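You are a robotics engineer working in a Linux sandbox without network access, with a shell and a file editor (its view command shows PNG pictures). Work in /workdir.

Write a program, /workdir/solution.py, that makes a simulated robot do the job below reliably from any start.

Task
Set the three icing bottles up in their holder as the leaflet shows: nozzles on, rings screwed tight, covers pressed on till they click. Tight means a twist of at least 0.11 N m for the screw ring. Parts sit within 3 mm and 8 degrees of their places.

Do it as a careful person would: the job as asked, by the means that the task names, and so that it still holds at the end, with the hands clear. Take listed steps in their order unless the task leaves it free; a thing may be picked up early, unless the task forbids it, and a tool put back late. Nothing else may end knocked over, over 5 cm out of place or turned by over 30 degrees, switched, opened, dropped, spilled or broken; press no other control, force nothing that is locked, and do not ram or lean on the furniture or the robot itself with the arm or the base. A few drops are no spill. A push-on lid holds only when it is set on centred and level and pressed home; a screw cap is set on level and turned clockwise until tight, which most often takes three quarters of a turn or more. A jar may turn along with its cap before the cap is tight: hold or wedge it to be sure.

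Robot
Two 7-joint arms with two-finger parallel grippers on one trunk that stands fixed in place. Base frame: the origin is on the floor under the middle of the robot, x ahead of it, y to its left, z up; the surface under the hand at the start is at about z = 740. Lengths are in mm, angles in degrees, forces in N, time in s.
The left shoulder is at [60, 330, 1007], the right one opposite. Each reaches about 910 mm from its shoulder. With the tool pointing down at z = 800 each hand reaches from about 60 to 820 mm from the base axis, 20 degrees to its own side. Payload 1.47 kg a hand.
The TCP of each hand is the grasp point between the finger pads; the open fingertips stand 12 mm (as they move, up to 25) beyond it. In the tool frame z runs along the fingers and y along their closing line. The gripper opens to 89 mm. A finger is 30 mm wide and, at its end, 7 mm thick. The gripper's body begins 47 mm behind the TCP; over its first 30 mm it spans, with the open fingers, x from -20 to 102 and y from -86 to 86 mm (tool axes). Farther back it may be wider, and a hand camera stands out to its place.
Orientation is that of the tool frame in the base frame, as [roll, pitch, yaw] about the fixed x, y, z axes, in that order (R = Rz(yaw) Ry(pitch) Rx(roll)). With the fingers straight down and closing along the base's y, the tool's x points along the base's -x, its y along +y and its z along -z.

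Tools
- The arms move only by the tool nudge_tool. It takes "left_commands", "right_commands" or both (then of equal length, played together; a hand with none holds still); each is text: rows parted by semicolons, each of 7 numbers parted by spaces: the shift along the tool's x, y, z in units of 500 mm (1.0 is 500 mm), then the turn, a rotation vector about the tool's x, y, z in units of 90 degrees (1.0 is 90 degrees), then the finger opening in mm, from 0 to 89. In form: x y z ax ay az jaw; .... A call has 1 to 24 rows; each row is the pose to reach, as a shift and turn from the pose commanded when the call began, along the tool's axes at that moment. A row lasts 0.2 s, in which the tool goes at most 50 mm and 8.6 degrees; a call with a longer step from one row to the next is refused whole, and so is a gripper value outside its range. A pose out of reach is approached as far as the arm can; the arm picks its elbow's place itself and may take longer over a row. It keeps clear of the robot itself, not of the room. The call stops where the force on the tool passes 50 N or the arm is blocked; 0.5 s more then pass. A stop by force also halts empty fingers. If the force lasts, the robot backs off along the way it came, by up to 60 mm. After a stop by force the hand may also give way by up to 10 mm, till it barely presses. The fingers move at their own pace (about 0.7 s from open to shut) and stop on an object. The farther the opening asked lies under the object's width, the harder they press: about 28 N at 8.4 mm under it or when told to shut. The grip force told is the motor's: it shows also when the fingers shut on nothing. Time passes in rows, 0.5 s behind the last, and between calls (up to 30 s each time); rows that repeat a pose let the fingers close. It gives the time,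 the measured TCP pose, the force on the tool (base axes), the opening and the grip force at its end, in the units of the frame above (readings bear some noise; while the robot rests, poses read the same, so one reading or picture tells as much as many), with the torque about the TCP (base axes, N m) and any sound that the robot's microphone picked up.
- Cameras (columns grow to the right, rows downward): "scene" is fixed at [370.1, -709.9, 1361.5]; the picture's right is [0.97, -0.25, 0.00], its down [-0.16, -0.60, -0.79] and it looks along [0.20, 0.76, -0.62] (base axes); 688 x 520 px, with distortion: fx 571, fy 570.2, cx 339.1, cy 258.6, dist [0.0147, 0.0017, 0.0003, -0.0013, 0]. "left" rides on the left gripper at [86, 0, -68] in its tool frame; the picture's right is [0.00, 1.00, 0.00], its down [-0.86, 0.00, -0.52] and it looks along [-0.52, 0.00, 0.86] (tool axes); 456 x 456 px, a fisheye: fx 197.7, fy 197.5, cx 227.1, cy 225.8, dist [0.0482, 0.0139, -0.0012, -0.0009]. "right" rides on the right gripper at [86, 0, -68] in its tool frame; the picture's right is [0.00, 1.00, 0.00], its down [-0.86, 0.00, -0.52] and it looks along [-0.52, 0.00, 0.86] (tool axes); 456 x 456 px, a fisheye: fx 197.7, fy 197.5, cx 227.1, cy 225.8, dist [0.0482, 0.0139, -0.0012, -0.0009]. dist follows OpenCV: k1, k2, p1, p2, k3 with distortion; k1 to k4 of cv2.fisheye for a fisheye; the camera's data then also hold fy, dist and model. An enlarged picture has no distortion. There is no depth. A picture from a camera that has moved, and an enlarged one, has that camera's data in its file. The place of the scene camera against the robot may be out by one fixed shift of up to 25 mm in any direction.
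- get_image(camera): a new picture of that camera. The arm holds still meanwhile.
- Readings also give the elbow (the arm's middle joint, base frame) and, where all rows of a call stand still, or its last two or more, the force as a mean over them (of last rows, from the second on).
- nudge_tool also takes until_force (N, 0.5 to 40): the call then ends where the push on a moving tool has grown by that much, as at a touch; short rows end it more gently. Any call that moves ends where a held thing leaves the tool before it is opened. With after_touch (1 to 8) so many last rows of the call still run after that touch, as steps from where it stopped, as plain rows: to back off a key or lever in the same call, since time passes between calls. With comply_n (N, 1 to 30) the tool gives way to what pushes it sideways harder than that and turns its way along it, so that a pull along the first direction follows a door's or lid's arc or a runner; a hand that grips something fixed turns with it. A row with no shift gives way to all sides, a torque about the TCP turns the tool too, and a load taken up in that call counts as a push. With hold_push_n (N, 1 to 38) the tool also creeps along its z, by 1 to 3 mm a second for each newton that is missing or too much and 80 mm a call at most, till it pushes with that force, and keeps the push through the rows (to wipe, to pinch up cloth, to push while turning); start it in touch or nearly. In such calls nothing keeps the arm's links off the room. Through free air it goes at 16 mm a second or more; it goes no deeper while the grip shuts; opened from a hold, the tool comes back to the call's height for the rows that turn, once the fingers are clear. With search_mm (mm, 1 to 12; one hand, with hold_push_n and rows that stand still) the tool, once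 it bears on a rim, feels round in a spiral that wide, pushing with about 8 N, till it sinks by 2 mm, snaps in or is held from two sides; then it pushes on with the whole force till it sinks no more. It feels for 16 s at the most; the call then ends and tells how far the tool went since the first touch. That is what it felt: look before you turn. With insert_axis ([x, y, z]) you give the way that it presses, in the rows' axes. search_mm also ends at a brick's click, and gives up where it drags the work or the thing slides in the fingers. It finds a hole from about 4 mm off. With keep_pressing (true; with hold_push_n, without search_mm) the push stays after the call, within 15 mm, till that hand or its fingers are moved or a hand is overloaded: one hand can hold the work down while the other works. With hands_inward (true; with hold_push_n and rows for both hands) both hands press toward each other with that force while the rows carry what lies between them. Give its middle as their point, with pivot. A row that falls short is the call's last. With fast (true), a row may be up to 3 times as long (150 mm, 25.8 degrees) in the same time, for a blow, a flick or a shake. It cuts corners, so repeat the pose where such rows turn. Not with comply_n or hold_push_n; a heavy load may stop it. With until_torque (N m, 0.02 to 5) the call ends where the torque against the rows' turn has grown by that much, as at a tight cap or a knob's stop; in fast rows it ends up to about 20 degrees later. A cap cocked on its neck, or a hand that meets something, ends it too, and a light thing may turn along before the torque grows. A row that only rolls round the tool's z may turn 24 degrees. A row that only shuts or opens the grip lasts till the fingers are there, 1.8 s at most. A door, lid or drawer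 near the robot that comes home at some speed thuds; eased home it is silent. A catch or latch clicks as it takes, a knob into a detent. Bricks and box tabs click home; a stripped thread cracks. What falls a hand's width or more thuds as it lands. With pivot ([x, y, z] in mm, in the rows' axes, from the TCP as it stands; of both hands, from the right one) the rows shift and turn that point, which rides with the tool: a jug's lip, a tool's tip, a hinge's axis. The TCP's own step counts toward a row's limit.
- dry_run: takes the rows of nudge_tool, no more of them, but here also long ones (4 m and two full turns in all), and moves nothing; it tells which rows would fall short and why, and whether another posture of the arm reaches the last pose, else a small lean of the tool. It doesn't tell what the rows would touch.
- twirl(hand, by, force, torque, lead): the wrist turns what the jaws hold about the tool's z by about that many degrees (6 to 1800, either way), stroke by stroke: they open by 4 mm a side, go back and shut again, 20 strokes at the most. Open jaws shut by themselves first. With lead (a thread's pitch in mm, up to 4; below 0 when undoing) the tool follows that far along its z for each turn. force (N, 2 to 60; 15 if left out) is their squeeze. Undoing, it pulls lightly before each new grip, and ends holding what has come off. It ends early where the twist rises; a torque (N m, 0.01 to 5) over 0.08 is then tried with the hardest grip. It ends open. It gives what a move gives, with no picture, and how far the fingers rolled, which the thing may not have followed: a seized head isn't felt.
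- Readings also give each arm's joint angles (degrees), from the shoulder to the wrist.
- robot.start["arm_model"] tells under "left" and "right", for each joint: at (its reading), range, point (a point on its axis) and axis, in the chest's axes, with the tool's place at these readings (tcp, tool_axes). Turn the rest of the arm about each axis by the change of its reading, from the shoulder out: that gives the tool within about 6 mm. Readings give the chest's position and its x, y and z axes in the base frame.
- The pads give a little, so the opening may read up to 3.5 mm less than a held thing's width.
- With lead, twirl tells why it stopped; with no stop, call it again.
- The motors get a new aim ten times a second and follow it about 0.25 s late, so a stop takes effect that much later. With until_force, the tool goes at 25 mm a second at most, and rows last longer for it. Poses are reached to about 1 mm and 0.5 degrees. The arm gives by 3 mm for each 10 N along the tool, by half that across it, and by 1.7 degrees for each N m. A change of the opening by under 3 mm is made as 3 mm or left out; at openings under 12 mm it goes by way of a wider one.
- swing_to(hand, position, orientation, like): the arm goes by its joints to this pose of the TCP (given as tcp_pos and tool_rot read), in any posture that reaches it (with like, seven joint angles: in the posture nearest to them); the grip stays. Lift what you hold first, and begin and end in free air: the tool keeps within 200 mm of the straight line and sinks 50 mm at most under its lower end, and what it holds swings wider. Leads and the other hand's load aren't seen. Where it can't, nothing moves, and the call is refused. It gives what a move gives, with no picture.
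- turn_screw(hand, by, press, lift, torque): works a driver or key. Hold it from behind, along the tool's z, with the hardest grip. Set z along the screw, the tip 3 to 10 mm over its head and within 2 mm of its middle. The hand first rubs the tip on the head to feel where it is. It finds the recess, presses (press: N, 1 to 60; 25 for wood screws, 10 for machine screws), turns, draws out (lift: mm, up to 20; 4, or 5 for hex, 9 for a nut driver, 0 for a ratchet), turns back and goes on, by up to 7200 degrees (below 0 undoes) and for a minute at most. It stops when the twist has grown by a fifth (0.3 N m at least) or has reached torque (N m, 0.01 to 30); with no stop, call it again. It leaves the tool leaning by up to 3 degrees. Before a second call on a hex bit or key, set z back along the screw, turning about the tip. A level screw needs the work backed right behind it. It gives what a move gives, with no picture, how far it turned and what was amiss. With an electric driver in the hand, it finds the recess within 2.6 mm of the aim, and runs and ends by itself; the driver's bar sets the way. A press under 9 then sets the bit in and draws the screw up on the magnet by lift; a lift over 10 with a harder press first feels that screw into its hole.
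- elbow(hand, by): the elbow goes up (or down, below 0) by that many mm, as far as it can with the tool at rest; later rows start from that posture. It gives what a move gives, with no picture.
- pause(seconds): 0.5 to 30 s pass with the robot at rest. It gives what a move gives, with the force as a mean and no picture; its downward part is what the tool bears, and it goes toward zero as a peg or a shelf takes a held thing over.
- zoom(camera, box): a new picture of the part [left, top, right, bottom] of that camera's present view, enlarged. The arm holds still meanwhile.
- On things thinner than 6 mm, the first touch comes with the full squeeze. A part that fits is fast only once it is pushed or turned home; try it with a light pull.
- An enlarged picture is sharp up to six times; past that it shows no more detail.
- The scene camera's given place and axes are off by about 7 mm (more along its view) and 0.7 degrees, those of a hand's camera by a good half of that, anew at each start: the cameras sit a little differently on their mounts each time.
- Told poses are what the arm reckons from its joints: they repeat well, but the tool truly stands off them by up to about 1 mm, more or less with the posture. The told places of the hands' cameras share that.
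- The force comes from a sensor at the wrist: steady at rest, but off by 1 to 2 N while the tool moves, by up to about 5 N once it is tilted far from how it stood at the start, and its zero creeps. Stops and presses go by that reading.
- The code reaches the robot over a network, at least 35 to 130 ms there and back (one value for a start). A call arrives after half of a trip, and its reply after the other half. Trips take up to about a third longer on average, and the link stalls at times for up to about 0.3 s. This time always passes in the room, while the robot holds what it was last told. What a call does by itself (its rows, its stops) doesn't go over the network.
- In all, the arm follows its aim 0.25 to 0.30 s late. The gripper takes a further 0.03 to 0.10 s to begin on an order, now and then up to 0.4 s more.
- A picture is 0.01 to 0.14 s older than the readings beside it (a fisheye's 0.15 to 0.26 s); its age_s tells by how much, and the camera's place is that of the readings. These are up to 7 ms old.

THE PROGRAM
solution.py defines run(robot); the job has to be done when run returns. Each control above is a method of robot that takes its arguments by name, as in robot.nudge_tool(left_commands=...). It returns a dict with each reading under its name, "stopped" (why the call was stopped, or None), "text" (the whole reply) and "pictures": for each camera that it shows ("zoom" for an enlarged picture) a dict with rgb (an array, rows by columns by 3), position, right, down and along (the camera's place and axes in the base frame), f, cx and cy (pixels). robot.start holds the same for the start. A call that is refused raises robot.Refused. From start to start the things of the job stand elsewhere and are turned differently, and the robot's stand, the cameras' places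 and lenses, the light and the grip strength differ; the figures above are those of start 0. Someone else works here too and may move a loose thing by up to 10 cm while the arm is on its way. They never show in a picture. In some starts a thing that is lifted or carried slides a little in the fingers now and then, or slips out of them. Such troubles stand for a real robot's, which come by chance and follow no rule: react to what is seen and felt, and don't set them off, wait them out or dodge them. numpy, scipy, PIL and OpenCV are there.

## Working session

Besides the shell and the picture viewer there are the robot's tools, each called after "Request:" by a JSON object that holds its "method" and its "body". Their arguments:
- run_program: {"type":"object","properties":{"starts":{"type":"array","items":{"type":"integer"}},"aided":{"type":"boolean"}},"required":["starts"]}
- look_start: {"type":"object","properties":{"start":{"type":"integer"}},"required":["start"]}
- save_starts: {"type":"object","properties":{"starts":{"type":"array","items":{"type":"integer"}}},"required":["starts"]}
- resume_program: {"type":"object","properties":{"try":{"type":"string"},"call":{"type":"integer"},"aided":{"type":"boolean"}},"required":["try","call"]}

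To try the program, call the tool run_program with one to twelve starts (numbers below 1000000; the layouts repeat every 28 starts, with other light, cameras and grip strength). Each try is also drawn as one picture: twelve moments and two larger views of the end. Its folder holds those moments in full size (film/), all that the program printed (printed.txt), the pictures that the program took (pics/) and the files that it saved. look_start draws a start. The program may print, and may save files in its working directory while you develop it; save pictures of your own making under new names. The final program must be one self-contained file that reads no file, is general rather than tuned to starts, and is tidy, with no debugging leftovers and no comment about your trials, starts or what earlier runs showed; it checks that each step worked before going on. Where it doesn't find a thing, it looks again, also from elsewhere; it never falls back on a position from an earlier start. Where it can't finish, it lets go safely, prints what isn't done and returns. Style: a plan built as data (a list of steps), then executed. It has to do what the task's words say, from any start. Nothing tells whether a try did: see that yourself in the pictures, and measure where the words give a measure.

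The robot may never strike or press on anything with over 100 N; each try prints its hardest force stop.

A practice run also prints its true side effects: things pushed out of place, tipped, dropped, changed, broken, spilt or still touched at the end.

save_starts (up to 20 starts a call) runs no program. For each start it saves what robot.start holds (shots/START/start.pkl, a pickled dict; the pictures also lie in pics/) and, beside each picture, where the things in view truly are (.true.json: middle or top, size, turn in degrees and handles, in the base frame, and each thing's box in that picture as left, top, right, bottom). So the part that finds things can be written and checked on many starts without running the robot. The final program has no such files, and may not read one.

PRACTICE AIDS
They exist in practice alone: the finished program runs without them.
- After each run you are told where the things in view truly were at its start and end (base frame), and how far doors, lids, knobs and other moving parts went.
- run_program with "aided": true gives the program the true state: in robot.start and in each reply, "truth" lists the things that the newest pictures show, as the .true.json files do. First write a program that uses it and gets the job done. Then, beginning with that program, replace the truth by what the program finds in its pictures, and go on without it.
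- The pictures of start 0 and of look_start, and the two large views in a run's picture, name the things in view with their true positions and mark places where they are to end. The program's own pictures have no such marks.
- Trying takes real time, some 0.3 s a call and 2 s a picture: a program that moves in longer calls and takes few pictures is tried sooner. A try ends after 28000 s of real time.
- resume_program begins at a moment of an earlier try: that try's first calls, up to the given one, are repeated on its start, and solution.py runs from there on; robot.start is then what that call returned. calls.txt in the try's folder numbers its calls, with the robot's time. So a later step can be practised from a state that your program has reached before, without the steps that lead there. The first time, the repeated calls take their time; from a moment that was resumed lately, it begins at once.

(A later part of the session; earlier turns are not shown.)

```bash
cd /workdir && cat src/d_arm.py src/d_plan.py
```

```text
# ---------------------------------------------------------------- arms

class Arm:
    """Kinematics of one arm, for many postures at once."""

    def __init__(self, hand, start):
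        model = start["arm_model"][hand]
        chest = pose_of(start["chest position"], np.array(start["chest axes"]).T)
        self.side = 1 if hand == "left" else -1
        self.zero, self.range = np.array(model["at"]), np.array(model["range"])
        self.points = place(chest, model["point"])
        self.axes = unit(np.array(model["axis"]) @ chest[:3, :3].T)
        self.tool = chest @ pose_of(model["tcp"], np.array(model["tool_axes"]).T)
        self.shoulder = self.points[0]
        self.span = length(self.points[3] - self.shoulder) + length(self.points[5] - self.points[3])

    def forward(self, joints):
        """Tool poses, joint points and joint axes."""
        chain = np.tile(np.eye(4), (len(joints), 1, 1))
        points, axes = [], []
        for point, axis, angle in zip(self.points, self.axes, (joints - self.zero).T):
            points.append(chain[:, :3, :3] @ point + chain[:, :3, 3])
            axes.append(chain[:, :3, :3] @ axis)
            link = np.tile(np.eye(4), (len(joints), 1, 1))
            link[:, :3, :3] = Rotation.from_rotvec(np.outer(angle, axis), degrees=True).as_matrix()
            link[:, :3, 3] = point - link[:, :3, :3] @ point
            chain = chain @ link
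        return chain @ self.tool, np.stack(points, 1), np.stack(axes, 1)

    def inverse(self, poses, joints=None, rounds=30):
        """Postures with the elbow up for these tool poses, and whether each gets there."""
        poses = np.asarray(poses)
        if joints is None:
            wrist = poses[:, :3, 3] - 247 * poses[:, :3, 2] - self.shoulder
            joints = np.tile([0.0, 0, 0, 110, 0, 70, 0], (len(poses), 1))
            joints[:, 0] = -self.side * heading_of(wrist.T)
            tools = self.forward(joints)[0]
            twist = np.swapaxes(tools[:, :3, :3], 1, 2) @ poses[:, :3, :3]
            joints[:, 6] = -self.side * heading_of([twist[:, 0, 0] + twist[:, 1, 1],
                                                    twist[:, 1, 0] - twist[:, 0, 1]])
        joints = np.array(joints, float)
        for left in range(rounds, -1, -1):
            tools, points, axes = self.forward(joints)
            spin = Rotation.from_matrix(poses[:, :3, :3] @ np.swapaxes(tools[:, :3, :3], 1, 2))
            error = np.hstack([poses[:, :3, 3] - tools[:, :3, 3], 200 * spin.as_rotvec()])
            if not left:
                break
            moves = np.concatenate([np.cross(axes, tools[:, None, :3, 3] - points), 200 * axes], 2)
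            wish = np.zeros_like(joints)
            wish[:, 2] = -0.3 * np.radians(joints[:, 2]) * (left > rounds / 3)
            rest = error - np.einsum("nj,njk->nk", wish, moves)
            gram = np.swapaxes(moves, 1, 2) @ moves + 60 * np.eye(6)
            step = wish + (moves @ np.linalg.solve(gram, rest[..., None]))[..., 0]
            joints += np.degrees(step / np.maximum(1, np.abs(step).max(1) / 0.35)[:, None])
            joints[:, :6] = np.clip(joints[:, :6], self.range[:6, 0] + 4, self.range[:6, 1] - 4)
        joints[:, 6] = (joints[:, 6] + 180) % 360 - 180
        return joints, (length(error) < 1.5) & (np.abs(joints[:, 6]) < self.range[6, 1] - 3)


# ---------------------------------------------------------------- choosing grips and ways

@dataclass(frozen=True)
class Hold:
    """Where a part is gripped: its width there, and the heights on it that the fingertips reach
    when they come from its top (foot) or from its base (head)."""

    width: float
    foot: float
    head: float = 0.0
    play: float = 14.0

    @property
    def opening(self):
        return self.width + self.play

    def grip(self, lean, beyond=None):
        """The tool's pose in the part's frame. beyond is how far the pads reach past its axis."""
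        if beyond is None:
            beyond = np.interp(90 - abs(90 - abs(lean)), (0, 15, 30, 45, 60, 90), (15, 20, 23, 21, 19, 15))
        tool, side = tool_pose((0, 0, 0), 0, lean), (1 if lean >= 0 else -1)
        corners = place(tool, [(x, 0, fingertip(self.width)) for x in (-15, 15)])
        height = self.foot - corners[:, 2].min() if abs(lean) < 115 else self.head - corners[:, 2].max()
        return shifted(tool, (side * (beyond - (side * corners[:, 0]).max()), 0, height))


HOLDS = {"bottle": Hold(44, 44, 50), "ring": Hold(38, 4, 18), "cover": Hold(33.4, 4, 28),
         **{kind: Hold(21.5, 4, 20) for kind in NOZZLE_OF.values()}}
COLLAR = Hold(27.3, 19.8, play=7)
COVER_TOP = Hold(0, 41.7, play=0)
SPINS = np.array([turn(z=angle) for angle in range(0, 360, 15)])
LINK_RADIUS = 55.0


@dataclass
class Stance:
    """A pose of the tool that an arm can take, with its posture and a cost."""

    hand: str
    pose: np.ndarray
    joints: np.ndarray
    cost: float = 0.0


def park_pose(arm):
    return tool_pose((arm.shoulder[0] + 210, arm.shoulder[1] + 210 * arm.side, 1010), 45 * arm.side)


def from_above(poses):
    """Those tool poses that can take a thing off a table or put it there."""
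    return poses[(poses[:, 2, 2] < -0.42) & (np.abs(poses[:, 2, 1]) < 0.3) & (poses[:, 2, 0] > -0.62)]


def flatness(poses):
    """The cost of tool poses that lean so far as to bring the hand close to the table."""
    return 15 * ((poses[:, 2, 2] > -0.64) | (poses[:, 2, 0] < -0.45))


class Planner:
    """Rates poses of the hands among the things on the table."""

    def __init__(self, arms, things):
        self.arms, self.things = arms, things
        self.bounds = np.array([[np.inf, np.inf], [-np.inf, -np.inf]])

    def standing(self, without=None):
        return [thing for thing in self.things if thing.pose is not None and thing is not without]

    def note_bounds(self):
        """Widens the stretch of table that is known to bear nothing but the things of the job."""
        for thing in self.standing():
            points = thing.points[:, :2]
            self.bounds = np.array([np.minimum(self.bounds[0], points.min(0)),
                                    np.maximum(self.bounds[1], points.max(0))])

    def ceiling(self, without=None):
        """The height above which the way is free."""
        return max([TABLE + 102, *(thing.points[:, 2].max() for thing in self.standing(without))]) + 12

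    def surroundings(self, points):
        """How high unknown things may stand under each point: beyond the bounds they are taken to
        rise as steeply as a leaning leaflet."""
        x, y = points[..., 0], points[..., 1]
        sideways = np.maximum(y - self.bounds[1, 1], self.bounds[0, 1] - y)
        return TABLE + (np.maximum(x - self.bounds[1, 0], np.minimum(sideways, x - 330)) - 22) / 0.58

    def gaps(self, hand, points, without):
        """How near each row of points comes to each thing, to the surroundings and to the arms."""
        gaps = [thing.shape.distance(local(thing.pose, points)) for thing in self.standing(without)]
        gaps.append(0.5 * (points[..., 2] - self.surroundings(points)))
        other = self.arms[HANDS[hand == "left"]]
        ends = other.shoulder[:2], park_pose(other)[:2, 3]
        share = np.clip((points[..., :2] - ends[0]) @ unit(ends[1] - ends[0]), 0, length(ends[1] - ends[0]))
        gaps.append(length(points[..., :2] - ends[0] - share[..., None] * unit(ends[1] - ends[0])) - 130)
        gaps.append(length(points[..., :2] - self.arms[hand].shoulder[:2]) - 85)
        return np.array([gap.min(-1) for gap in gaps])

    def links(self, hand, joints):
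        """Middles of balls that cover the wrist and the forearm."""
        tools, points, _ = self.arms[hand].forward(joints)
        wrist = [tools[:, :3, 3] - depth * tools[:, :3, 2] for depth in (185, 247)]
        forearm = [points[:, 5] + share * (points[:, 3] - points[:, 5]) for share in (0, 0.15, 0.3)]
        return np.stack(wrist + forearm, 1)

    def link_gaps(self, hand, joints, without):
        links = self.links(hand, joints)
        return np.vstack([self.gaps(hand, links, without), links[..., 2].min(1) - TABLE]) - LINK_RADIUS

    def arm_clear(self, hand, pose, joints, without):
        """Whether the arm, going on from this posture, gets to the pose and keeps off everything."""
        joints, reached = self.arms[hand].inverse([pose], [joints], 14)
        return reached[0] and self.link_gaps(hand, joints, without).min() > 0

    def lifts(self, hand, poses, joints, hang, without):
        """How far each pose must rise for the arm, and what hangs below the TCP, to be above all."""
        corners = np.vstack(hand_solids(OPEN) + hand_solids(20)).reshape(-1, 3)
        lowest = np.minimum((poses[:, 2, :3] @ corners.T).min(1), -hang) + poses[:, 2, 3]
        lowest = np.minimum(lowest, self.links(hand, joints)[..., 2].min(1) - LINK_RADIUS)
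        return self.ceiling(without) - lowest

    def rate(self, hand, poses, opening, hang=0.0, without=None):
        """The cost of each pose (infinite where it can't be had) and the posture for it."""
        arm, costs, joints = self.arms[hand], np.full(len(poses), np.inf), np.zeros((len(poses), 7))
        cloud, tips = hand_points(opening)
        points = np.einsum("nij,pj->npi", poses[:, :3, :3], cloud) + poses[:, None, :3, 3]
        gaps = np.vstack([self.gaps(hand, points, without), points[:, ~tips, 2].min(1) - TABLE - 8])
        free = np.flatnonzero((gaps.min(0) > 2) & (points[:, tips, 2].min(1) > TABLE + 2.4))
        if not len(free):
            return costs, joints
        poses = poses[free]
        joints[free], reached = arm.inverse(poses)
        link_gaps = self.link_gaps(hand, joints[free], without)
        raised = poses.copy()
        raised[:, 2, 3] += np.maximum(self.lifts(hand, poses, joints[free], hang, without), 0)
        upper, reached_above = arm.inverse(raised, joints[free], 14)
        stretch = np.max([length(arm.forward(q)[1][:, 5] - arm.shoulder) for q in (joints[free], upper)], 0)
        cost = (8 * np.exp(-gaps[:, free] / 7).sum(0) + 8 * np.exp(-np.maximum(link_gaps, 0) / 20).sum(0)
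                + 8 * np.exp((stretch - arm.span) / 18) + (joints[free, 6] / 130) ** 4 + (joints[free, 4] / 110) ** 4
                + (np.minimum(joints[free, 5] - 20, 0) / 45) ** 2 + (np.maximum(joints[free, 5] - 110, 0) / 30) ** 2
                + (np.maximum(joints[free, 3] - 145, 0) / 20) ** 2)
        sound = (reached & reached_above & (link_gaps.min(0) > 5) & (stretch < arm.span - 5)
                 & (np.abs(joints[free, 6]) < 162) & (np.abs(upper - joints[free]).max(1) < 70))
        costs[free[sound]] = cost[sound]
        return costs, joints

    def best(self, hand, poses, opening, hang=0.0, without=None, extra=0.0):
        """The cheapest of the poses; its cost is infinite if none will do."""
        if not len(poses):
            return Stance(hand, None, None, np.inf)
        costs, joints = self.rate(hand, poses, opening, hang, without)
        index = (costs + extra).argmin()
        return Stance(hand, poses[index], joints[index], (costs + extra)[index])

    def putting(self, hand, part, grip, goal):
        """How to put the gripped part at the goal; grip is the tool's pose in the part's frame."""
        poses, bottom = goal @ SPINS @ grip, place(goal, part.shape.hull)[:, 2].min()
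        on_table = bottom < TABLE + 1 or tilt_of(goal) > 10
        poses = from_above(poses) if on_table else poses
        hang = (poses[:, 2, 3] - bottom).max(initial=0)
        return self.best(hand, poses, HOLDS[part.kind].opening, hang, part, on_table * flatness(poses))

    def transfer(self, part, goal):
        """The best way to take the part such that the same grip puts it at the goal."""
        hold, raised = HOLDS[part.kind], part.points[:, 2].min() > TABLE + 20
        reaches = (15, 12, 9, 6) if raised or part.lying or replace(part, pose=goal).lying else (None,)
        best = Stance(None, None, None, np.inf)
        for lean in range(-168, 181, 12):
            sets = [part.pose @ SPINS @ hold.grip(lean, beyond) for beyond in reaches]
            sets = sets if raised else [from_above(poses) for poses in sets]
            poses = np.vstack(sets)
            if not len(poses) or (goal @ SPINS @ hold.grip(lean))[:, 2, 2].min() > 0.25:
                continue
            shallow = np.repeat([(15 - (beyond or 15)) ** 2 / 20 for beyond in reaches], [len(s) for s in sets])
            awkward = shallow + flatness(poses) + 8 + np.abs(poses[:, 2, :3]) @ (5, 8, -8)
            for hand in HANDS:
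                taking = self.best(hand, poses, hold.opening, poses[0, 2, 3] - part.points[:, 2].min(), extra=awkward)
                if taking.cost < best.cost:
                    taking.cost += self.putting(hand, part, np.linalg.inv(part.pose) @ taking.pose, goal).cost
                    best = min(best, taking, key=lambda stance: stance.cost)
        return best

    def shortfall(self, points, margin, without):
        """How far each row of points must rise to pass over all that is within the margin of it."""
        floor = np.maximum(self.surroundings(points), TABLE)
        for thing in self.standing(without):
            level = points * (1, 1, 0) + thing.middle[2] * UP
            near = thing.shape.distance(local(thing.pose, level)) < margin
            floor[near] = np.maximum(floor[near], thing.points[:, 2].max())
        return (floor - points[..., 2]).max(-1)

    def low_way(self, start, end, part):
        """Poses for carrying a part from over one stance to over another, no higher than what lies
        between them needs; None if the arm can't follow them."""
        arm, ends = self.arms[start.hand], np.array([start.pose[:3, 3], end.pose[:3, 3]])
        count = int(max(length(ends[1] - ends[0]) / 25, np.abs(end.joints - start.joints).max() / 6)) + 3
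        joints = np.linspace(start.joints, end.joints, count)
        poses = arm.forward(joints)[0]
        poses[:, :3, 3], poses[0], poses[-1] = np.linspace(*ends, count), start.pose, end.pose
        cloud = np.vstack([hand_points(HOLDS[part.kind].width)[0], local(start.pose, part.points)])
        points = np.einsum("nij,pj->npi", poses[:, :3, :3], cloud) + poses[:, None, :3, 3]
        links = self.links(start.hand, arm.inverse(poses, joints, 8)[0]) - LINK_RADIUS * UP
        heights = poses[:, 2, 3] + 18 + np.maximum(self.shortfall(points, 22, part),
                                                   self.shortfall(links, LINK_RADIUS + 15, part))
        heights[[0, -1]] = np.maximum(heights[[0, -1]], ends[:, 2])
        heights = np.minimum(np.maximum.accumulate(heights), np.maximum.accumulate(heights[::-1])[::-1])
        poses[:, 2, 3] = (heights - 25 * np.abs(np.subtract.outer(range(count), range(count)))).max(1)
        joints, reached = arm.inverse(poses, joints)
        clear = self.link_gaps(start.hand, joints, part).min() > 0
        return list(poses) if reached.all() and clear and np.abs(np.diff(joints, axis=0)).max() < 20 else None

    def free_spots(self, part, count):
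        """Places in easy reach of both arms where there is most room on the table."""
        grid = table_grid(TABLE + 10)[::3, ::3].reshape(-1, 3)
        grid = grid[(grid[:, :2] > self.bounds[0] + 30).all(1) & (grid[:, :2] < self.bounds[1] - 30).all(1)]
        room = np.min([thing.shape.distance(local(thing.pose, grid)) for thing in self.standing(part)], 0)
        worth = np.minimum(room, part.shape.size + 55) - 0.12 * length(grid[:, :2] - (470, 0))
        worth[room < part.shape.size + 10] = -np.inf
        for _ in range(count):
            if np.isfinite(worth.max()):
                spot = grid[worth.argmax()]
                worth[length(grid - spot) < 90] = -np.inf
                yield spot - 10 * UP

    def stopovers(self, part, spot, rests):
        for rest in rests:
            for heading in range(0, 360, 45) if rest[0] % 180 else [0]:
                yield resting_pose(part.shape, rest, spot, heading)

    def refuges(self, hand, part, grip):
        """Poses in which the gripped part can be put on the table, one for each free place. Those in
        which it stays come first, then those from which it tips over."""
        tipping = [(tilt, 6 - place(turn(y=tilt), part.shape.hull)[:, 2].min()) for tilt in range(15, 180, 25)]
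        for rests, spot in product((part.shape.rests, tipping), list(self.free_spots(part, 5))):
            yield from islice((goal for goal in self.stopovers(part, spot, rests)
                               if np.isfinite(self.putting(hand, part, grip, goal).cost)), 1)

    def route(self, part, goal):
        """How to take the part and where to put it next: the goal, or else a place on the table
        from which the goal is in easy reach. None if there is no such way."""
        direct = self.transfer(part, goal)
        best, origin = (direct.cost, direct, goal), part.pose
        rests = [rest for rest in part.shape.rests if rest[0] <= tilt_of(origin) + 20 and rest[0] < 180]
        for spot in self.free_spots(part, 3):
            if best[0] < 30:
                break
            for stopover in self.stopovers(part, spot, rests):
                first = self.transfer(part, stopover)
                if first.cost + 10 < best[0]:
                    part.pose = stopover
                    total = first.cost + self.transfer(part, goal).cost
                    part.pose = origin
                    best = min(best, (total, first, stopover), key=lambda way: way[0])
        return best[1:] if np.isfinite(best[0]) else None

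    def outlets(self, part):
        """The headings in which a part can slide, each with the cost of the best place that way, by its
        room and its reach, and the steps till there."""
        for heading in range(0, 360, 10):
            steps = np.outer(range(0, 301, 20), turn(z=heading)[:3, 0])
            room = np.min([thing.shape.distance(local(thing.pose, part.points + steps[:, None])).min(1)
                           for thing in self.standing(part)], 0)
            ends = (part.middle + steps)[:, :2]
            far = np.min([length(ends - arm.shoulder[:2]) for arm in self.arms.values()], 0)
            costs = length(steps) / 20 + np.maximum(35 - room, 0) + np.maximum(far - 650, 0) / 3
            good = ((np.minimum.accumulate(room) > min(room[0], 4) - 2) & (length(steps) > 30)
                    & (ends > self.bounds[0] + 15).all(1) & (ends < self.bounds[1] - 15).all(1))
            if good.any():
                last = np.where(good, costs, np.inf).argmin()
                yield heading, costs[last], steps[:last + 1]

    def pushing(self, part):
        """How the shut fingers can push a part into the open: the stance behind it, and the shift."""
        hull, ways = part.points, []
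        for (heading, cost, steps), side, lean, offset in product(self.outlets(part), range(0, 360, 45),
                                                                  range(-12, 49, 12), (-8, 0, 8)):
            lane = pose_of((*part.middle[:2], hull[:, 2].min() + 4)) @ turn(z=heading)
            body, tool = local(lane, hull), tool_pose((0, 0, 0), side, lean)
            tip = place(tool, fingertip(0) * UP)
            fingers = place(tool, hand_points(0)[0])
            bottom = fingers[:, 2].min()
            front = fingers[fingers[:, 2] < bottom + body[:, 2].max() + 10, 0].max()
            start = lane @ shifted(tool, (body[:, 0].min() - front - 5, offset - tip[1], -bottom))
            ways.append((cost + abs(offset) / 2 + abs(lean) / 12 + 6 * (side % 90 > 0) + 4 * (side % 180 == 0),
                         start, steps))
        offers = []
        for hand in HANDS if ways else ():
            costs, joints = self.rate(hand, np.array([start for _, start, _ in ways]), 0)
            offers += [(Stance(hand, start, posture, cost + extra), steps)
                       for cost, posture, (extra, start, steps) in zip(costs, joints, ways) if np.isfinite(cost)]
        for stance, steps in sorted(offers, key=lambda offer: offer[0].cost):
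            poses = np.array([shifted(stance.pose, step) for step in steps])
            if np.isfinite(self.rate(stance.hand, poses, 0, without=part)[0]).all():
                return stance, steps[-1] + 5 * unit(steps[-1])
        part.missed_at.append(part.middle)
        raise Trouble(f"no arm can bring the {part} to its place")

    def sweep(self, ring, hold):
        """The widest turn that a hand can give the ring: the stance it begins in, and its angle."""
        best, headings = (0, None), np.arange(360, -360, -10)
        upright = pose_of(ring.pose[:3, 3])
        for lean, hand in product((0, 15, 25, 35, 45), HANDS):
            poses = np.array([upright @ turn(z=heading) @ hold.grip(lean) for heading in headings[:36]])
            costs, joints = self.rate(hand, poses, hold.opening, without=ring)
            for first in np.flatnonzero(np.isfinite(costs)):
                last = first
                while (last - first < 35 and np.isfinite(costs[(last + 1) % 36])
                       and np.abs(joints[(last + 1) % 36] - joints[last % 36]).max() < 25):
                    last += 1
                    arc = np.arange(first, last + 1) % 36
                    worth = min(last - first, 32 if lean == 0 else 10) / (costs[arc].max() + 10)
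                    if worth > best[0] and last - first >= 3:
                        best = (worth, Stance(hand, poses[first], joints[first], costs[first]), 10 * (last - first))
        if not best[0]:
            raise Trouble(f"no arm can turn the {ring}")
        return best[1:]
```

```bash
cd /workdir && cat src/e_rig.py; cat dev/lg.sh; dev/lg.sh 022_start66 430 520 230 | cut -c1-230 | grep -v "look\|swing" | head -60
```

```text
# ---------------------------------------------------------------- the robot

MOST_ROWS = 24
GIVE = 0.62  # mm that the aim of a pressing arm goes on for each newton


class Rig:
    """The robot's controls, in terms of poses."""

    def __init__(self, robot):
        self.robot = robot
        self.state = dict(robot.start)
        self.reply = robot.start
        self.arms = {hand: Arm(hand, robot.start) for hand in HANDS}
        self.lenses = {hand: robot.start["pictures"][hand] for hand in HANDS}
        self.mounts = {hand: np.linalg.inv(self.pose(hand)) @ camera_pose(self.lenses[hand])
                       for hand in HANDS}
        self.corrections = {hand: np.eye(4) for hand in HANDS}
        self.jaws = {hand: OPEN for hand in HANDS}
        self.unloaded = np.zeros(3)
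        self.heard = ""

    def call(self, control, **arguments):
        try:
            self.reply = getattr(self.robot, control)(**arguments)
        except self.robot.Refused as refusal:
            raise Trouble(f"{control} was refused: {refusal}") from None
        self.state.update(self.reply)
        self.heard += str(self.reply.get("heard", ""))
        return self.reply

    def read(self, hand, name):
        return np.array(self.state[f"{hand}_{name}"], float)

    def pose(self, hand):
        axes = Rotation.from_euler("xyz", self.read(hand, "tool_rot"), degrees=True).as_matrix()
        return pose_of(self.read(hand, "tcp_pos"), axes)

    def play(self, hand, poses, **options):
        """One call through these poses; gives the reason for a stop, if there was one."""
        back = np.linalg.inv(self.pose(hand))
        rows = []
        for pose in poses:
            step = back @ pose
            spin = Rotation.from_matrix(step[:3, :3]).as_rotvec(degrees=True)
            rows.append(" ".join(f"{v:.5f}" for v in (*step[:3, 3] / 500, *spin / 90, self.jaws[hand])))
        return self.call("nudge_tool", **{f"{hand}_commands": ";".join(rows)}, **options)["stopped"]

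    def move(self, hand, *goals, stride=45.0, **options):
        """Straight moves from goal to goal; gives the reason for a stop, if there was one."""
        poses = [self.pose(hand)]
        for goal in goals:
            start = poses[-1]
            shift, spin = goal[:3, 3] - start[:3, 3], rotvec_between(start, goal)
            count = int(max(length(shift) / stride, length(spin) / 7.5)) + 1
            poses += [shifted(turned(start, spin * share, start[:3, 3]), shift * share)
                      for share in np.arange(1, count + 1) / count]
        for first in range(1, len(poses), MOST_ROWS):
            stopped = self.play(hand, poses[first:first + MOST_ROWS], **options)
            if stopped:
                return stopped
        return None

    def spin(self, hand, angle, centre, **options):
        """Turns the tool clockwise, as seen from above, about the vertical through a point."""
        start = self.pose(hand)
        if tilt_of(start) > 175:
            angles = np.linspace(0, angle, int(abs(angle) / 23) + 2)[1:]
            return self.play(hand, [start @ turn(z=a) for a in angles], **options)
        angles = np.linspace(0, angle, int(abs(angle) / 7) + 2)[1:]
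        return self.move(hand, *(turned(start, -a * UP, centre) for a in angles), **options)

    def tare(self, hand):
        """Forces and sounds count from here on."""
        self.heard, self.unloaded = "", self.read(hand, "ft_force")

    def force(self, hand):
        return self.read(hand, "ft_force") - self.unloaded

    def twist(self, hand, centre):
        """The torque against a clockwise turn about the vertical through a point, in N m. Its zero
        depends on how the tool stands."""
        lever = (self.pose(hand)[:3, 3] - centre) / 1000
        return (self.read(hand, "wrist_torque") + np.cross(lever, self.read(hand, "ft_force")))[2]

    @property
    def clicked(self):
        return "snap" in self.heard or "click" in self.heard

    def bear(self, hand, push, till_click=False):
        """Presses straight down with this force. The arm gives sideways too, which is made up for."""
        start = self.pose(hand)
        for _ in range(8):
            force, sunk = self.force(hand), start[2, 3] - self.pose(hand)[2, 3]
            if abs(push - force[2]) < 2.5 or sunk > 7 or (not push and force[2] < 0) or (till_click and self.clicked):
                break
            deeper = np.clip(GIVE * (push - force[2]), -20, 10)
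            self.play(hand, [shifted(start, (*0.12 * force[:2], -sunk - deeper))])

    def grip(self, hand, opening):
        """Opens or shuts the fingers; gives their width."""
        self.jaws[hand] = float(np.clip(opening, 0, OPEN))
        self.play(hand, [self.pose(hand)])
        return float(self.read(hand, "grip_width"))

    def swing(self, hand, goal, joints=None, halvings=2):
        """Goes through free air to a pose, with the elbow up. Where the robot finds no way, it goes in
        shorter legs, and at last straight."""
        arm = self.arms[hand]
        joints = arm.inverse([goal])[0][0] if joints is None else joints
        angles = Rotation.from_matrix(goal[:3, :3]).as_euler("xyz", degrees=True)
        with suppress(Trouble):
            self.call("swing_to", hand=hand, position=goal[:3, 3].tolist(), orientation=angles.tolist(),
                      like=joints.tolist())
            return
        if halvings:
            midway = (self.read(hand, "joint angles") + joints)[None] / 2
            via = pose_of((self.pose(hand) + goal)[:3, 3] / 2, arm.forward(midway)[0][0, :3, :3])
            self.swing(hand, via, arm.inverse([via], midway)[0][0], halvings - 1)
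            self.swing(hand, goal, joints, halvings - 1)
        elif stopped := self.move(hand, goal):
            raise Trouble(f"the arm was stopped: {stopped}")

    def look(self, hand, point, radius):
        """An enlarged picture of what lies within the radius around a point."""
        lens, camera = self.lenses[hand], self.pose(hand) @ self.mounts[hand]
        ray = local(camera, point)
        middle = np.arctan2(length(ray[:2]), ray[2])
        middle *= 1 + sum(k * middle ** (2 * i + 2) for i, k in enumerate(lens["dist"]))
        centre = lens["f"] * middle * unit(ray[:2]) + (lens["cx"], lens["cy"])
        size = len(lens["rgb"])
        half = np.clip(lens["f"] * np.arctan(radius / length(ray)), size / 12, size / 4)
        centre = np.clip(centre, half, size - half)
        box = [int(v) for v in (*centre - half, *centre + half)]
        picture = self.call("zoom", camera=hand, box=box)["pictures"]["zoom"]
        return View(picture, self.corrections[hand], point, self.pose(hand), self.read(hand, "grip_width"))

#!/bin/bash
# lg.sh RUN from to : log lines between call numbers
awk -v a=$2 -v b=$3 '{ if (match($0,/^ *#[0-9]+/)) { n=substr($0,RSTART,RLENGTH); gsub(/[ #]/,"",n); n+=0 } if (n>=a && n<=b) print }' /workdir/runs/$1/log.txt | grep -v "TEXT time" | sed -E 's/ q= \[[^]]*\]//; s/; the commanded.*//; s/stopped in row/row/; s/the force on the tool changed by as much as was asked/touch/; s/, /,/g' | cut -c1-${4:-230}
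      -> refind(green cover) like=0.61 moved=[0.9,-0.1,0.0] err=[1.4,0.0,-0.6] ttilt=96
      #431 663.3 nudge r n=5 d=[-32.6,45.1,163.0] a=[-0.0,-0.1,-0.3] j=47  p= [774.0,-101.6,811.9] [-164.7,-11.4,9.4] F= [-0.4,-0.2,-0.3] T= [0.03,-0.06,0.0] w= 47.6 0.0  
      -> refind(green cover) like=0.59 moved=[-0.3,0.3,0.0] err=[1.0,0.5,-0.6] ttilt=96
      #433 665.1 nudge r n=1 d=[-1.3,-0.4,2.0] a=[0.1,-0.2,-0.6] j=47  p= [772.9,-100.8,808.2] [-164.7,-11.5,10.2] F= [-0.6,-0.1,0.0] T= [0.01,-0.08,0.0] w= 47.6 0.0  
      #434 667.1 nudge r n=7 d=[-6.2,8.1,29.7] a=[-0.1,-0.1,0.2] j=47 {'until_force': 6} p= [772.0,-101.0,775.9] [-165.2,-11.4,10.4] F= [-0.1,-0.3,-0.3] T= [0.04,-0.01,0.02] w= 47.6 0.1  
    -> reach(green cover,47.4) high by -0.9
    #435 668.7 nudge r n=1 d=[0.0,-0.0,-0.0] a=[0.0,0.0,0.0] j=0  p= [772.1,-101.1,776.3] [-165.2,-11.4,10.4] F= [-0.2,-0.2,-0.2] T= [0.02,-0.02,0.02] w= 33.6 27.9  
  -> take(green cover) err=[2.1,0.4,-0.6] ttilt=96 tilt=96.0 corr=[-1.3,-1.3,-1.5]
  lay_down() 
    carry(20) 
      -> low_way(green cover) [863,938,940,915,840]
      #437 670.3 nudge r n=2 d=[17.1,-21.7,-82.1] a=[0.0,0.0,0.0] j=0  p= [772.4,-101.3,863.0] [-165.2,-11.4,10.4] F= [0.0,0.0,-0.1] T= [-0.01,0.01,0.03] w= 0.0 22.3 STOP row 2 (right hand): the held thing left the tool
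      TROUBLE in carry(20) the green cover is not in the fingers as it should be 
    TROUBLE in lay_down() the green cover is not in the fingers as it should be 
  TROUBLE in mount(green cover) the green cover is not in the fingers as it should be 
== take_stock() [call 437,t=670]
  let_go() 
    #438 671.4 nudge r n=1 d=[-0.0,0.0,0.0] a=[0.0,0.0,0.0] j=14  p= [772.4,-101.3,863.1] [-165.2,-11.4,10.4] F= [0.0,0.1,-0.1] T= [-0.01,0.01,0.03] w= 14.0 0.0  
  survey() 
    #439 672.8 nudge r n=4 d=[23.5,-29.8,-112.8] a=[0.0,0.0,0.0] j=14  p= [771.3,-101.9,980.5] [-165.2,-11.4,10.3] F= [-0.7,0.3,-1.2] T= [-0.03,-0.1,0.0] w= 14.0 0.1  
    park() 
    -> sits(red cover) True like=0.56 off=[0.0,0.0,0.0] err=[-0.6,-0.0,-0.1] ttilt=0
    -> sits(blue cover) True like=0.57 off=[0.0,0.0,0.0] err=[-0.6,-0.5,-0.1] ttilt=0
    -> sits(green ring) True like=0.57 off=[0.0,0.0,0.0] err=[0.0,-0.5,0.0] ttilt=0
  -> survey() 
      wooden holder ([656.6,-23.5,755.0],0) m=False err=[-0.4,-0.5,0.0] ttilt=0
      red bottle ([667.5,-107.0,797.0],0) m=True err=[-0.5,-0.0,0.0] ttilt=0
      round nozzle ([667.5,-107.0,856.0],0) m=True err=[0.5,-0.0,0.0] ttilt=0
      red ring ([667.5,-107.0,836.0],0) m=True err=[-0.5,-0.0,0.0] ttilt=0
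      red cover ([667.5,-107.0,863.8],0) m=True err=[-0.5,-0.0,-0.1] ttilt=0
      blue bottle ([657.4,-23.5,797.0],0) m=True err=[-0.6,-0.5,0.0] ttilt=0
      star nozzle ([657.4,-23.5,856.5],0) m=True err=[-0.6,-0.5,-0.5] ttilt=0
      blue ring ([657.4,-23.5,836.0],0) m=True err=[-0.6,-0.5,0.0] ttilt=0
      blue cover ([657.4,-23.5,863.8],0) m=True err=[-0.6,-0.5,-0.1] ttilt=0
      green bottle ([647.1,60.5,797.0],0) m=True err=[0.1,-0.5,0.0] ttilt=0
      grass nozzle ([647.1,60.5,854.2],0) m=True err=[-0.9,-0.5,0.2] ttilt=0
      green ring ([647.1,60.5,836.0],0) m=True err=[0.1,-0.5,0.0] ttilt=0
      green cover ([775.3,-79.2,755.4],96) m=False err=[-0.7,-0.2,-0.6] ttilt=96
== mount(green cover) [call 472,t=700]
  -> route(green cover) None
  shove(green cover) 
    -> pushing(green cover) right cost=35 lean=36 shift=[-49.6,-136.3,0.0]
    reach(green cover,0) 
      park() 
      #476 739.3 nudge r n=5 d=[-96.6,1.0,134.0] a=[0.2,-0.1,-0.1] j=0  p= [794.7,-26.7,815.3] [-179.9,-36.0,69.9] F= [-0.3,0.9,-0.2] T= [-0.09,-0.04,-0.03] w= 0.0 23.2  
        TROUBLE in refind(green cover) the green cover is not where it was 0.0
      TROUBLE in reach(green cover,0) the green cover is not where it was 
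    TROUBLE in shove(green cover) the green cover is not where it was 
  TROUBLE in mount(green cover) the green cover is not where it was 
== take_stock() [call 477,t=739]
  let_go() 
    #478 741.2 nudge r n=1 d=[0.0,0.0,-0.0] a=[0.0,0.0,0.0] j=14  p= [793.9,-27.5,814.7] [-179.9,-36.0,69.9] F= [-0.4,0.1,-0.4] T= [0.01,-0.05,0.0] w= 14.0 0.1  
  survey() 
    #479 743.1 nudge r n=5 d=[97.4,-0.2,-134.0] a=[0.0,0.0,0.0] j=14  p= [792.3,-28.5,980.4] [179.9,-36.0,69.9] F= [-0.5,0.0,0.5] T= [-0.05,-0.05,-0.03] w= 14.0 0.0  
    park() 
    -> sits(red cover) True like=0.56 off=[0.0,0.0,0.0] err=[-0.5,0.0,-0.1] ttilt=0
    -> sits(blue cover) True like=0.57 off=[0.0,0.0,0.0] err=[-0.6,-0.5,-0.1] ttilt=0
    -> sits(green ring) True like=0.55 off=[0.0,0.0,0.0] err=[0.0,-0.8,0.0] ttilt=0
  -> survey() 
      wooden holder ([656.5,-23.5,755.0],0) m=False err=[-0.5,-0.5,0.0] ttilt=0
```

```bash
cd /workdir && python3 dev/sv.py 3 0.6 022_start66:475 477 477r; cat dev/sv.py | head -40
```

```text
"""sv.py cols scale run:n run:n ... -> /tmp/m.png with the believed outlines (suffix r = raw)"""
import sys; sys.path.insert(0,'/workdir/dev')
from vt import *
ims=[]
for a in sys.argv[3:]:
    if ':' in a: run,a=a.split(':'); run=run+'/../'+run if False else run
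    v,job,d=lview(run,int(a.rstrip('r'))); im=overlay(v,[] if a.endswith('r') else job.planner.standing(),float(sys.argv[2]))
    cv2.putText(im,run[-7:]+':'+a,(5,20),0,.6,(255,255,0),2); ims.append(im)
sheet(ims,int(sys.argv[1]))
```

View /tmp/m.png

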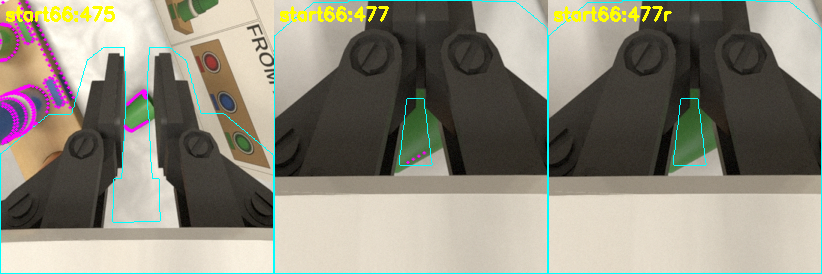

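```bash
cd /workdir && dev/lg.sh 022_start68 335 383 250 | grep -v "swing" | cut -c1-250 | tail -70
```

```text
  #335 492.0 nudge r n=1 d=[1.0,-0.7,1.4] a=[0.1,0.1,0.1] j=52  p= [721.2,-111.8,854.5] [-179.7,0.0,179.8] F= [-0.8,0.1,-0.1] T= [-0.04,-0.11,0.01] w= 51.7 0.1  
    #336 493.0 nudge r n=1 d=[0.0,0.0,-0.0] a=[0.0,0.0,-0.0] j=0  p= [721.4,-111.7,854.3] [-179.8,-0.5,179.8] F= [-0.6,0.4,0.1] T= [-0.07,-0.02,0.01] w= 37.6 27.3  
    #337 493.8 nudge r n=1 d=[-0.1,0.1,9.2] a=[0.0,-0.0,0.0] j=0  p= [721.8,-111.3,854.2] [-179.7,-0.2,179.8] F= [-5.6,-1.2,11.3] T= [-0.17,0.19,0.02] w= 37.6 26.7  
    #338 494.6 nudge r n=1 d=[0.9,-0.5,2.2] a=[-0.1,0.3,-0.0] j=0  p= [721.6,-111.5,854.1] [-179.8,0.0,179.8] F= [-4.1,-0.4,12.8] T= [-0.16,0.02,0.01] w= 37.6 27.4  
    #339 498.0 nudge r n=14 d=[0.0,0.0,-0.0] a=[-0.0,-0.0,-40.0] j=0 {'until_torque': 0.25} p= [721.8,-111.8,852.4] [-179.8,0.0,-140.0] F= [-2.0,-0.8,10.3] T= [-0.11,-0.12,0.01] w= 37.6 26.9  
    #340 498.8 nudge r n=1 d=[0.1,-0.0,-6.4] a=[-0.0,0.0,0.0] j=0  p= [722.0,-112.0,852.5] [-179.9,0.0,-140.0] F= [-0.2,0.5,3.3] T= [-0.03,-0.26,0.01] w= 37.6 27.3  
    #341 499.8 nudge r n=1 d=[-0.1,0.3,-2.1] a=[0.1,0.0,-0.0] j=0  p= [720.9,-112.0,852.3] [-180.0,-0.3,-140.0] F= [-0.3,0.0,1.9] T= [-0.05,-0.21,0.0] w= 37.6 26.8  
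    #342 500.8 nudge r n=1 d=[0.0,-0.0,0.0] a=[0.0,-0.0,-0.0] j=52  p= [720.7,-112.0,851.5] [179.9,-0.3,-140.3] F= [-0.5,0.3,0.1] T= [-0.07,-0.07,0.01] w= 52.0 0.1  
  -> stroke(green ring,15) torque -0.001
  #343 504.3 nudge r n=14 d=[0.0,0.0,-0.0] a=[-0.0,-0.0,39.7] j=52  p= [719.9,-112.3,850.9] [-179.6,-0.5,-179.9] F= [-0.9,0.0,-0.4] T= [-0.03,-0.12,0.01] w= 52.0 0.1  
  #344 505.1 nudge r n=1 d=[-1.6,0.8,-2.3] a=[-0.0,-0.4,0.1] j=52  p= [722.6,-111.3,853.7] [-179.6,-0.4,180.0] F= [-0.5,0.2,0.0] T= [-0.06,-0.07,0.01] w= 52.0 0.0  
    #345 506.8 nudge r n=1 d=[0.0,-0.0,0.0] a=[0.0,0.0,-0.0] j=0  p= [722.4,-110.8,853.6] [-179.5,0.0,179.9] F= [-0.4,-0.2,-0.3] T= [-0.14,-0.12,0.01] w= 38.1 27.2  
    #346 507.6 nudge r n=1 d=[-0.1,0.1,9.4] a=[-0.0,-0.0,-0.0] j=0  p= [722.8,-110.8,853.4] [-179.6,0.2,179.9] F= [-3.5,-1.6,9.4] T= [-0.2,0.05,0.03] w= 38.1 26.9  
    #347 508.4 nudge r n=1 d=[0.7,-0.2,3.4] a=[0.1,0.2,-0.0] j=0  p= [723.1,-110.9,853.3] [-179.7,0.3,180.0] F= [-3.0,-0.8,12.0] T= [-0.15,0.0,0.01] w= 38.1 26.3  
    #348 509.2 nudge r n=1 d=[0.9,0.0,1.8] a=[0.2,0.3,0.1] j=0  p= [723.1,-110.7,853.3] [-179.6,0.3,-180.0] F= [-2.7,-1.3,14.0] T= [-0.09,-0.11,0.01] w= 38.1 26.6  
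    #349 512.6 nudge r n=14 d=[-0.0,0.0,0.0] a=[0.0,0.0,-40.0] j=0 {'until_torque': 0.25} p= [722.4,-109.8,851.0] [-179.7,-0.1,-139.8] F= [0.1,-0.2,13.0] T= [-0.01,0.01,0.03] w= 38.1 26.5  
    #350 513.4 nudge r n=1 d=[-0.1,-0.1,-8.1] a=[0.0,0.0,0.0] j=0  p= [721.3,-110.3,851.0] [-179.8,-0.3,-140.0] F= [0.4,-0.1,3.9] T= [0.05,-0.13,0.01] w= 38.1 26.7  
    #351 514.2 nudge r n=1 d=[-1.3,-0.4,-2.5] a=[0.1,-0.2,-0.2] j=0  p= [721.7,-110.1,851.0] [-179.9,-0.5,-140.0] F= [-0.4,0.4,1.8] T= [0.1,-0.15,0.01] w= 38.1 26.4  
    #352 515.2 nudge r n=1 d=[-0.0,0.0,0.0] a=[-0.0,0.0,-0.0] j=52  p= [721.8,-110.2,849.8] [-179.9,-0.5,-140.0] F= [-0.4,0.0,0.1] T= [-0.03,-0.04,0.0] w= 52.0 0.0  
  -> stroke(green ring,15) torque 0.029
  #353 518.6 nudge r n=14 d=[-0.0,0.0,0.0] a=[-0.0,0.0,40.0] j=52  p= [721.8,-111.0,850.4] [-179.6,-0.3,-179.7] F= [-0.9,-0.5,-0.7] T= [0.05,-0.14,0.01] w= 52.0 0.0  
  #354 519.4 nudge r n=1 d=[0.3,-0.5,-1.0] a=[-0.0,-0.2,0.3] j=52  p= [721.8,-111.0,850.5] [-179.6,-0.3,179.6] F= [-0.5,0.3,-0.2] T= [-0.08,-0.06,0.01] w= 52.0 0.0  
    #355 520.4 nudge r n=1 d=[0.0,0.0,0.0] a=[-0.0,0.0,-0.0] j=0  p= [722.0,-111.1,851.4] [-179.6,-0.3,179.6] F= [-0.9,0.0,0.0] T= [-0.09,-0.1,0.0] w= 38.1 26.8  
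    #356 521.2 nudge r n=1 d=[-0.1,0.1,9.2] a=[-0.0,0.0,-0.0] j=0  p= [723.2,-111.0,851.2] [-179.7,0.0,179.6] F= [-3.4,-0.9,10.4] T= [-0.11,0.07,0.01] w= 38.1 26.5  
    #357 522.0 nudge r n=1 d=[1.5,-0.2,2.8] a=[0.1,0.3,-0.0] j=0  p= [722.9,-110.9,851.2] [-179.6,0.3,179.6] F= [-0.7,0.2,13.2] T= [-0.08,-0.04,0.0] w= 38.1 26.7  
    #358 525.4 nudge r n=14 d=[0.0,0.0,-0.0] a=[-0.0,0.0,-40.0] j=0 {'until_torque': 0.25} p= [721.9,-110.7,850.2] [-179.7,-0.4,-139.9] F= [-2.1,-0.4,13.0] T= [0.05,0.07,0.05] w= 38.1 26.8  
    #359 526.2 nudge r n=1 d=[0.2,0.0,-8.1] a=[-0.0,-0.0,0.0] j=0  p= [721.4,-111.0,850.3] [-179.7,-0.3,-140.1] F= [2.6,1.0,3.3] T= [0.07,-0.2,0.02] w= 38.1 27.1  
    #360 527.0 nudge r n=1 d=[-1.0,-0.3,-2.1] a=[0.0,0.1,-0.2] j=0  p= [721.9,-110.7,850.3] [-179.8,-0.7,-140.1] F= [0.2,0.1,2.8] T= [0.04,-0.09,0.01] w= 38.1 27.0  
    #361 528.5 nudge r n=1 d=[-0.1,-0.1,-1.8] a=[0.1,-0.3,-0.2] j=0  p= [721.8,-111.2,851.7] [-179.8,-0.5,-140.1] F= [-0.1,0.7,-0.3] T= [0.01,-0.14,0.0] w= 38.1 26.2  
    #362 530.3 nudge r n=1 d=[-0.0,0.0,0.0] a=[-0.0,-0.0,0.0] j=52  p= [721.2,-111.5,850.9] [-179.8,-0.5,-139.9] F= [-0.5,0.3,-0.1] T= [-0.06,-0.07,0.0] w= 51.7 0.0  
  -> stroke(green ring,15) torque 0.051
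  #363 533.7 nudge r n=14 d=[0.0,0.0,0.0] a=[0.0,0.0,40.1] j=52  p= [721.4,-111.3,850.1] [-179.5,-0.3,-179.7] F= [-1.2,-0.2,0.0] T= [-0.01,-0.17,0.0] w= 51.7 0.0  
  #364 534.5 nudge r n=1 d=[-0.1,-0.2,-0.9] a=[-0.1,-0.2,0.3] j=52  p= [721.2,-110.8,851.7] [-179.5,-0.3,179.6] F= [-0.3,0.1,0.2] T= [-0.03,-0.03,0.01] w= 51.7 0.1  
    #365 536.0 nudge r n=1 d=[-0.0,0.0,0.0] a=[0.0,0.0,0.0] j=0  p= [721.2,-110.9,851.9] [-179.5,-0.2,179.6] F= [-0.3,-0.2,0.3] T= [-0.01,-0.02,0.01] w= 37.6 26.8  
    #366 536.8 nudge r n=1 d=[-0.1,0.1,9.0] a=[-0.0,-0.0,-0.0] j=0  p= [722.5,-111.0,851.9] [-179.7,0.0,179.7] F= [-4.2,-1.7,11.0] T= [-0.04,0.15,0.02] w= 37.6 26.6  
    #367 537.6 nudge r n=1 d=[1.7,-0.1,2.4] a=[0.2,0.2,0.1] j=0  p= [722.3,-111.1,851.8] [-179.7,0.3,179.7] F= [-3.0,-1.4,13.0] T= [0.06,0.12,0.0] w= 37.6 26.9  
    #368 541.8 nudge r n=14 d=[0.0,0.0,-0.0] a=[0.0,0.0,-40.0] j=0 {'until_torque': 0.25} p= [721.7,-111.6,851.3] [-179.8,-0.2,-140.3] F= [-2.9,-0.7,13.0] T= [-0.05,0.11,0.05] w= 37.6 26.5  
    #369 542.6 nudge r n=1 d=[0.2,0.1,-8.1] a=[0.0,0.0,0.0] j=0  p= [721.3,-111.3,851.6] [-179.7,-0.2,-140.5] F= [0.9,-0.1,2.7] T= [0.03,-0.18,-0.01] w= 37.6 27.1  
    #370 543.4 nudge r n=1 d=[-0.3,-0.6,-1.7] a=[-0.1,-0.0,-0.2] j=0  p= [721.3,-111.3,851.6] [-179.8,-0.2,-140.5] F= [0.3,0.0,2.5] T= [0.02,-0.2,-0.01] w= 37.6 26.5  
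    #371 544.2 nudge r n=1 d=[-0.2,-0.6,-1.6] a=[0.0,-0.0,-0.2] j=0  p= [721.3,-111.6,851.7] [-179.6,-0.4,-139.9] F= [-0.1,1.2,0.5] T= [0.12,-0.12,0.01] w= 37.6 26.6  
    #372 545.2 nudge r n=1 d=[-0.0,0.0,0.0] a=[-0.0,-0.0,0.0] j=52  p= [721.3,-111.9,851.3] [-179.8,-0.5,-140.0] F= [-0.8,0.2,-0.2] T= [-0.04,-0.11,0.02] w= 52.0 0.1  
  -> stroke(green ring,15) torque 0.029
  #373 548.7 nudge r n=14 d=[0.0,-0.0,0.0] a=[-0.0,-0.0,40.0] j=52  p= [720.8,-112.2,852.0] [-179.4,-0.2,-179.6] F= [-0.4,0.1,0.6] T= [-0.02,-0.06,0.02] w= 52.0 0.0  
  #374 549.5 nudge r n=1 d=[-0.7,0.7,1.0] a=[-0.2,-0.1,0.4] j=52  p= [722.1,-110.8,851.4] [-179.4,-0.2,179.7] F= [-0.3,-0.1,-0.1] T= [-0.01,-0.03,0.01] w= 52.0 0.0  
    #375 551.2 nudge r n=1 d=[-0.0,0.0,-0.0] a=[-0.0,-0.0,-0.0] j=0  p= [721.4,-111.5,849.9] [-179.8,-0.4,179.7] F= [-0.5,0.0,-0.1] T= [-0.02,-0.09,0.01] w= 38.1 27.0  
    #376 552.0 nudge r n=1 d=[-0.1,0.0,9.3] a=[0.0,0.0,0.0] j=0  p= [722.4,-111.5,848.9] [-179.9,-0.2,179.8] F= [-2.5,-1.1,8.2] T= [-0.02,0.15,0.02] w= 38.1 27.0  
    #377 552.8 nudge r n=1 d=[1.2,-0.1,4.2] a=[0.1,0.2,0.1] j=0  p= [722.6,-111.3,848.9] [-179.9,0.1,179.7] F= [-3.2,-2.3,13.2] T= [-0.05,0.16,0.01] w= 38.1 26.9  
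    #378 557.9 nudge r n=14 d=[0.0,0.0,0.0] a=[0.0,-0.0,-40.0] j=0 {'until_torque': 0.25} p= [722.5,-111.2,848.5] [-179.8,-0.3,-140.2] F= [-2.6,-2.0,13.9] T= [-0.02,0.04,0.06] w= 37.6 27.0  
    #379 558.6 nudge r n=1 d=[0.3,-0.1,-8.7] a=[0.0,-0.0,-0.0] j=0  p= [721.7,-111.2,849.0] [-179.9,-0.3,-140.3] F= [0.6,-0.1,2.7] T= [0.03,-0.19,0.0] w= 37.6 26.5  
    #380 559.5 nudge r n=1 d=[-0.8,-0.6,-1.7] a=[0.1,-0.0,-0.1] j=0  p= [721.7,-111.2,849.0] [180.0,-0.4,-140.3] F= [-0.8,-0.2,1.6] T= [0.02,-0.16,-0.01] w= 37.6 26.4  
    #381 560.8 nudge r n=1 d=[0.0,0.0,0.0] a=[0.0,0.0,-0.0] j=52  p= [721.6,-111.7,847.8] [-179.6,-0.8,-140.3] F= [-0.8,-0.4,0.0] T= [0.04,-0.11,0.01] w= 52.0 0.1  
  -> stroke(green ring,15) torque 0.048
  #382 564.2 nudge r n=14 d=[-0.0,0.0,0.0] a=[-0.0,0.0,39.7] j=52  p= [721.7,-111.2,847.8] [-179.5,-0.1,-179.8] F= [-0.8,-0.2,0.4] T= [0.02,-0.1,0.0] w= 52.0 0.0  
  #383 565.0 nudge r n=1 d=[0.2,-0.3,-3.2] a=[-0.1,0.0,0.2] j=52  p= [721.3,-111.5,850.5] [-179.4,-0.1,179.9] F= [-0.5,0.0,-0.3] T= [-0.02,-0.07,0.01] w= 52.0 0.0  
  TROUBLE in screw(green ring) the green ring does not get tight 
== take_stock() [call 383,t=565]
  let_go() 
  survey() 
```

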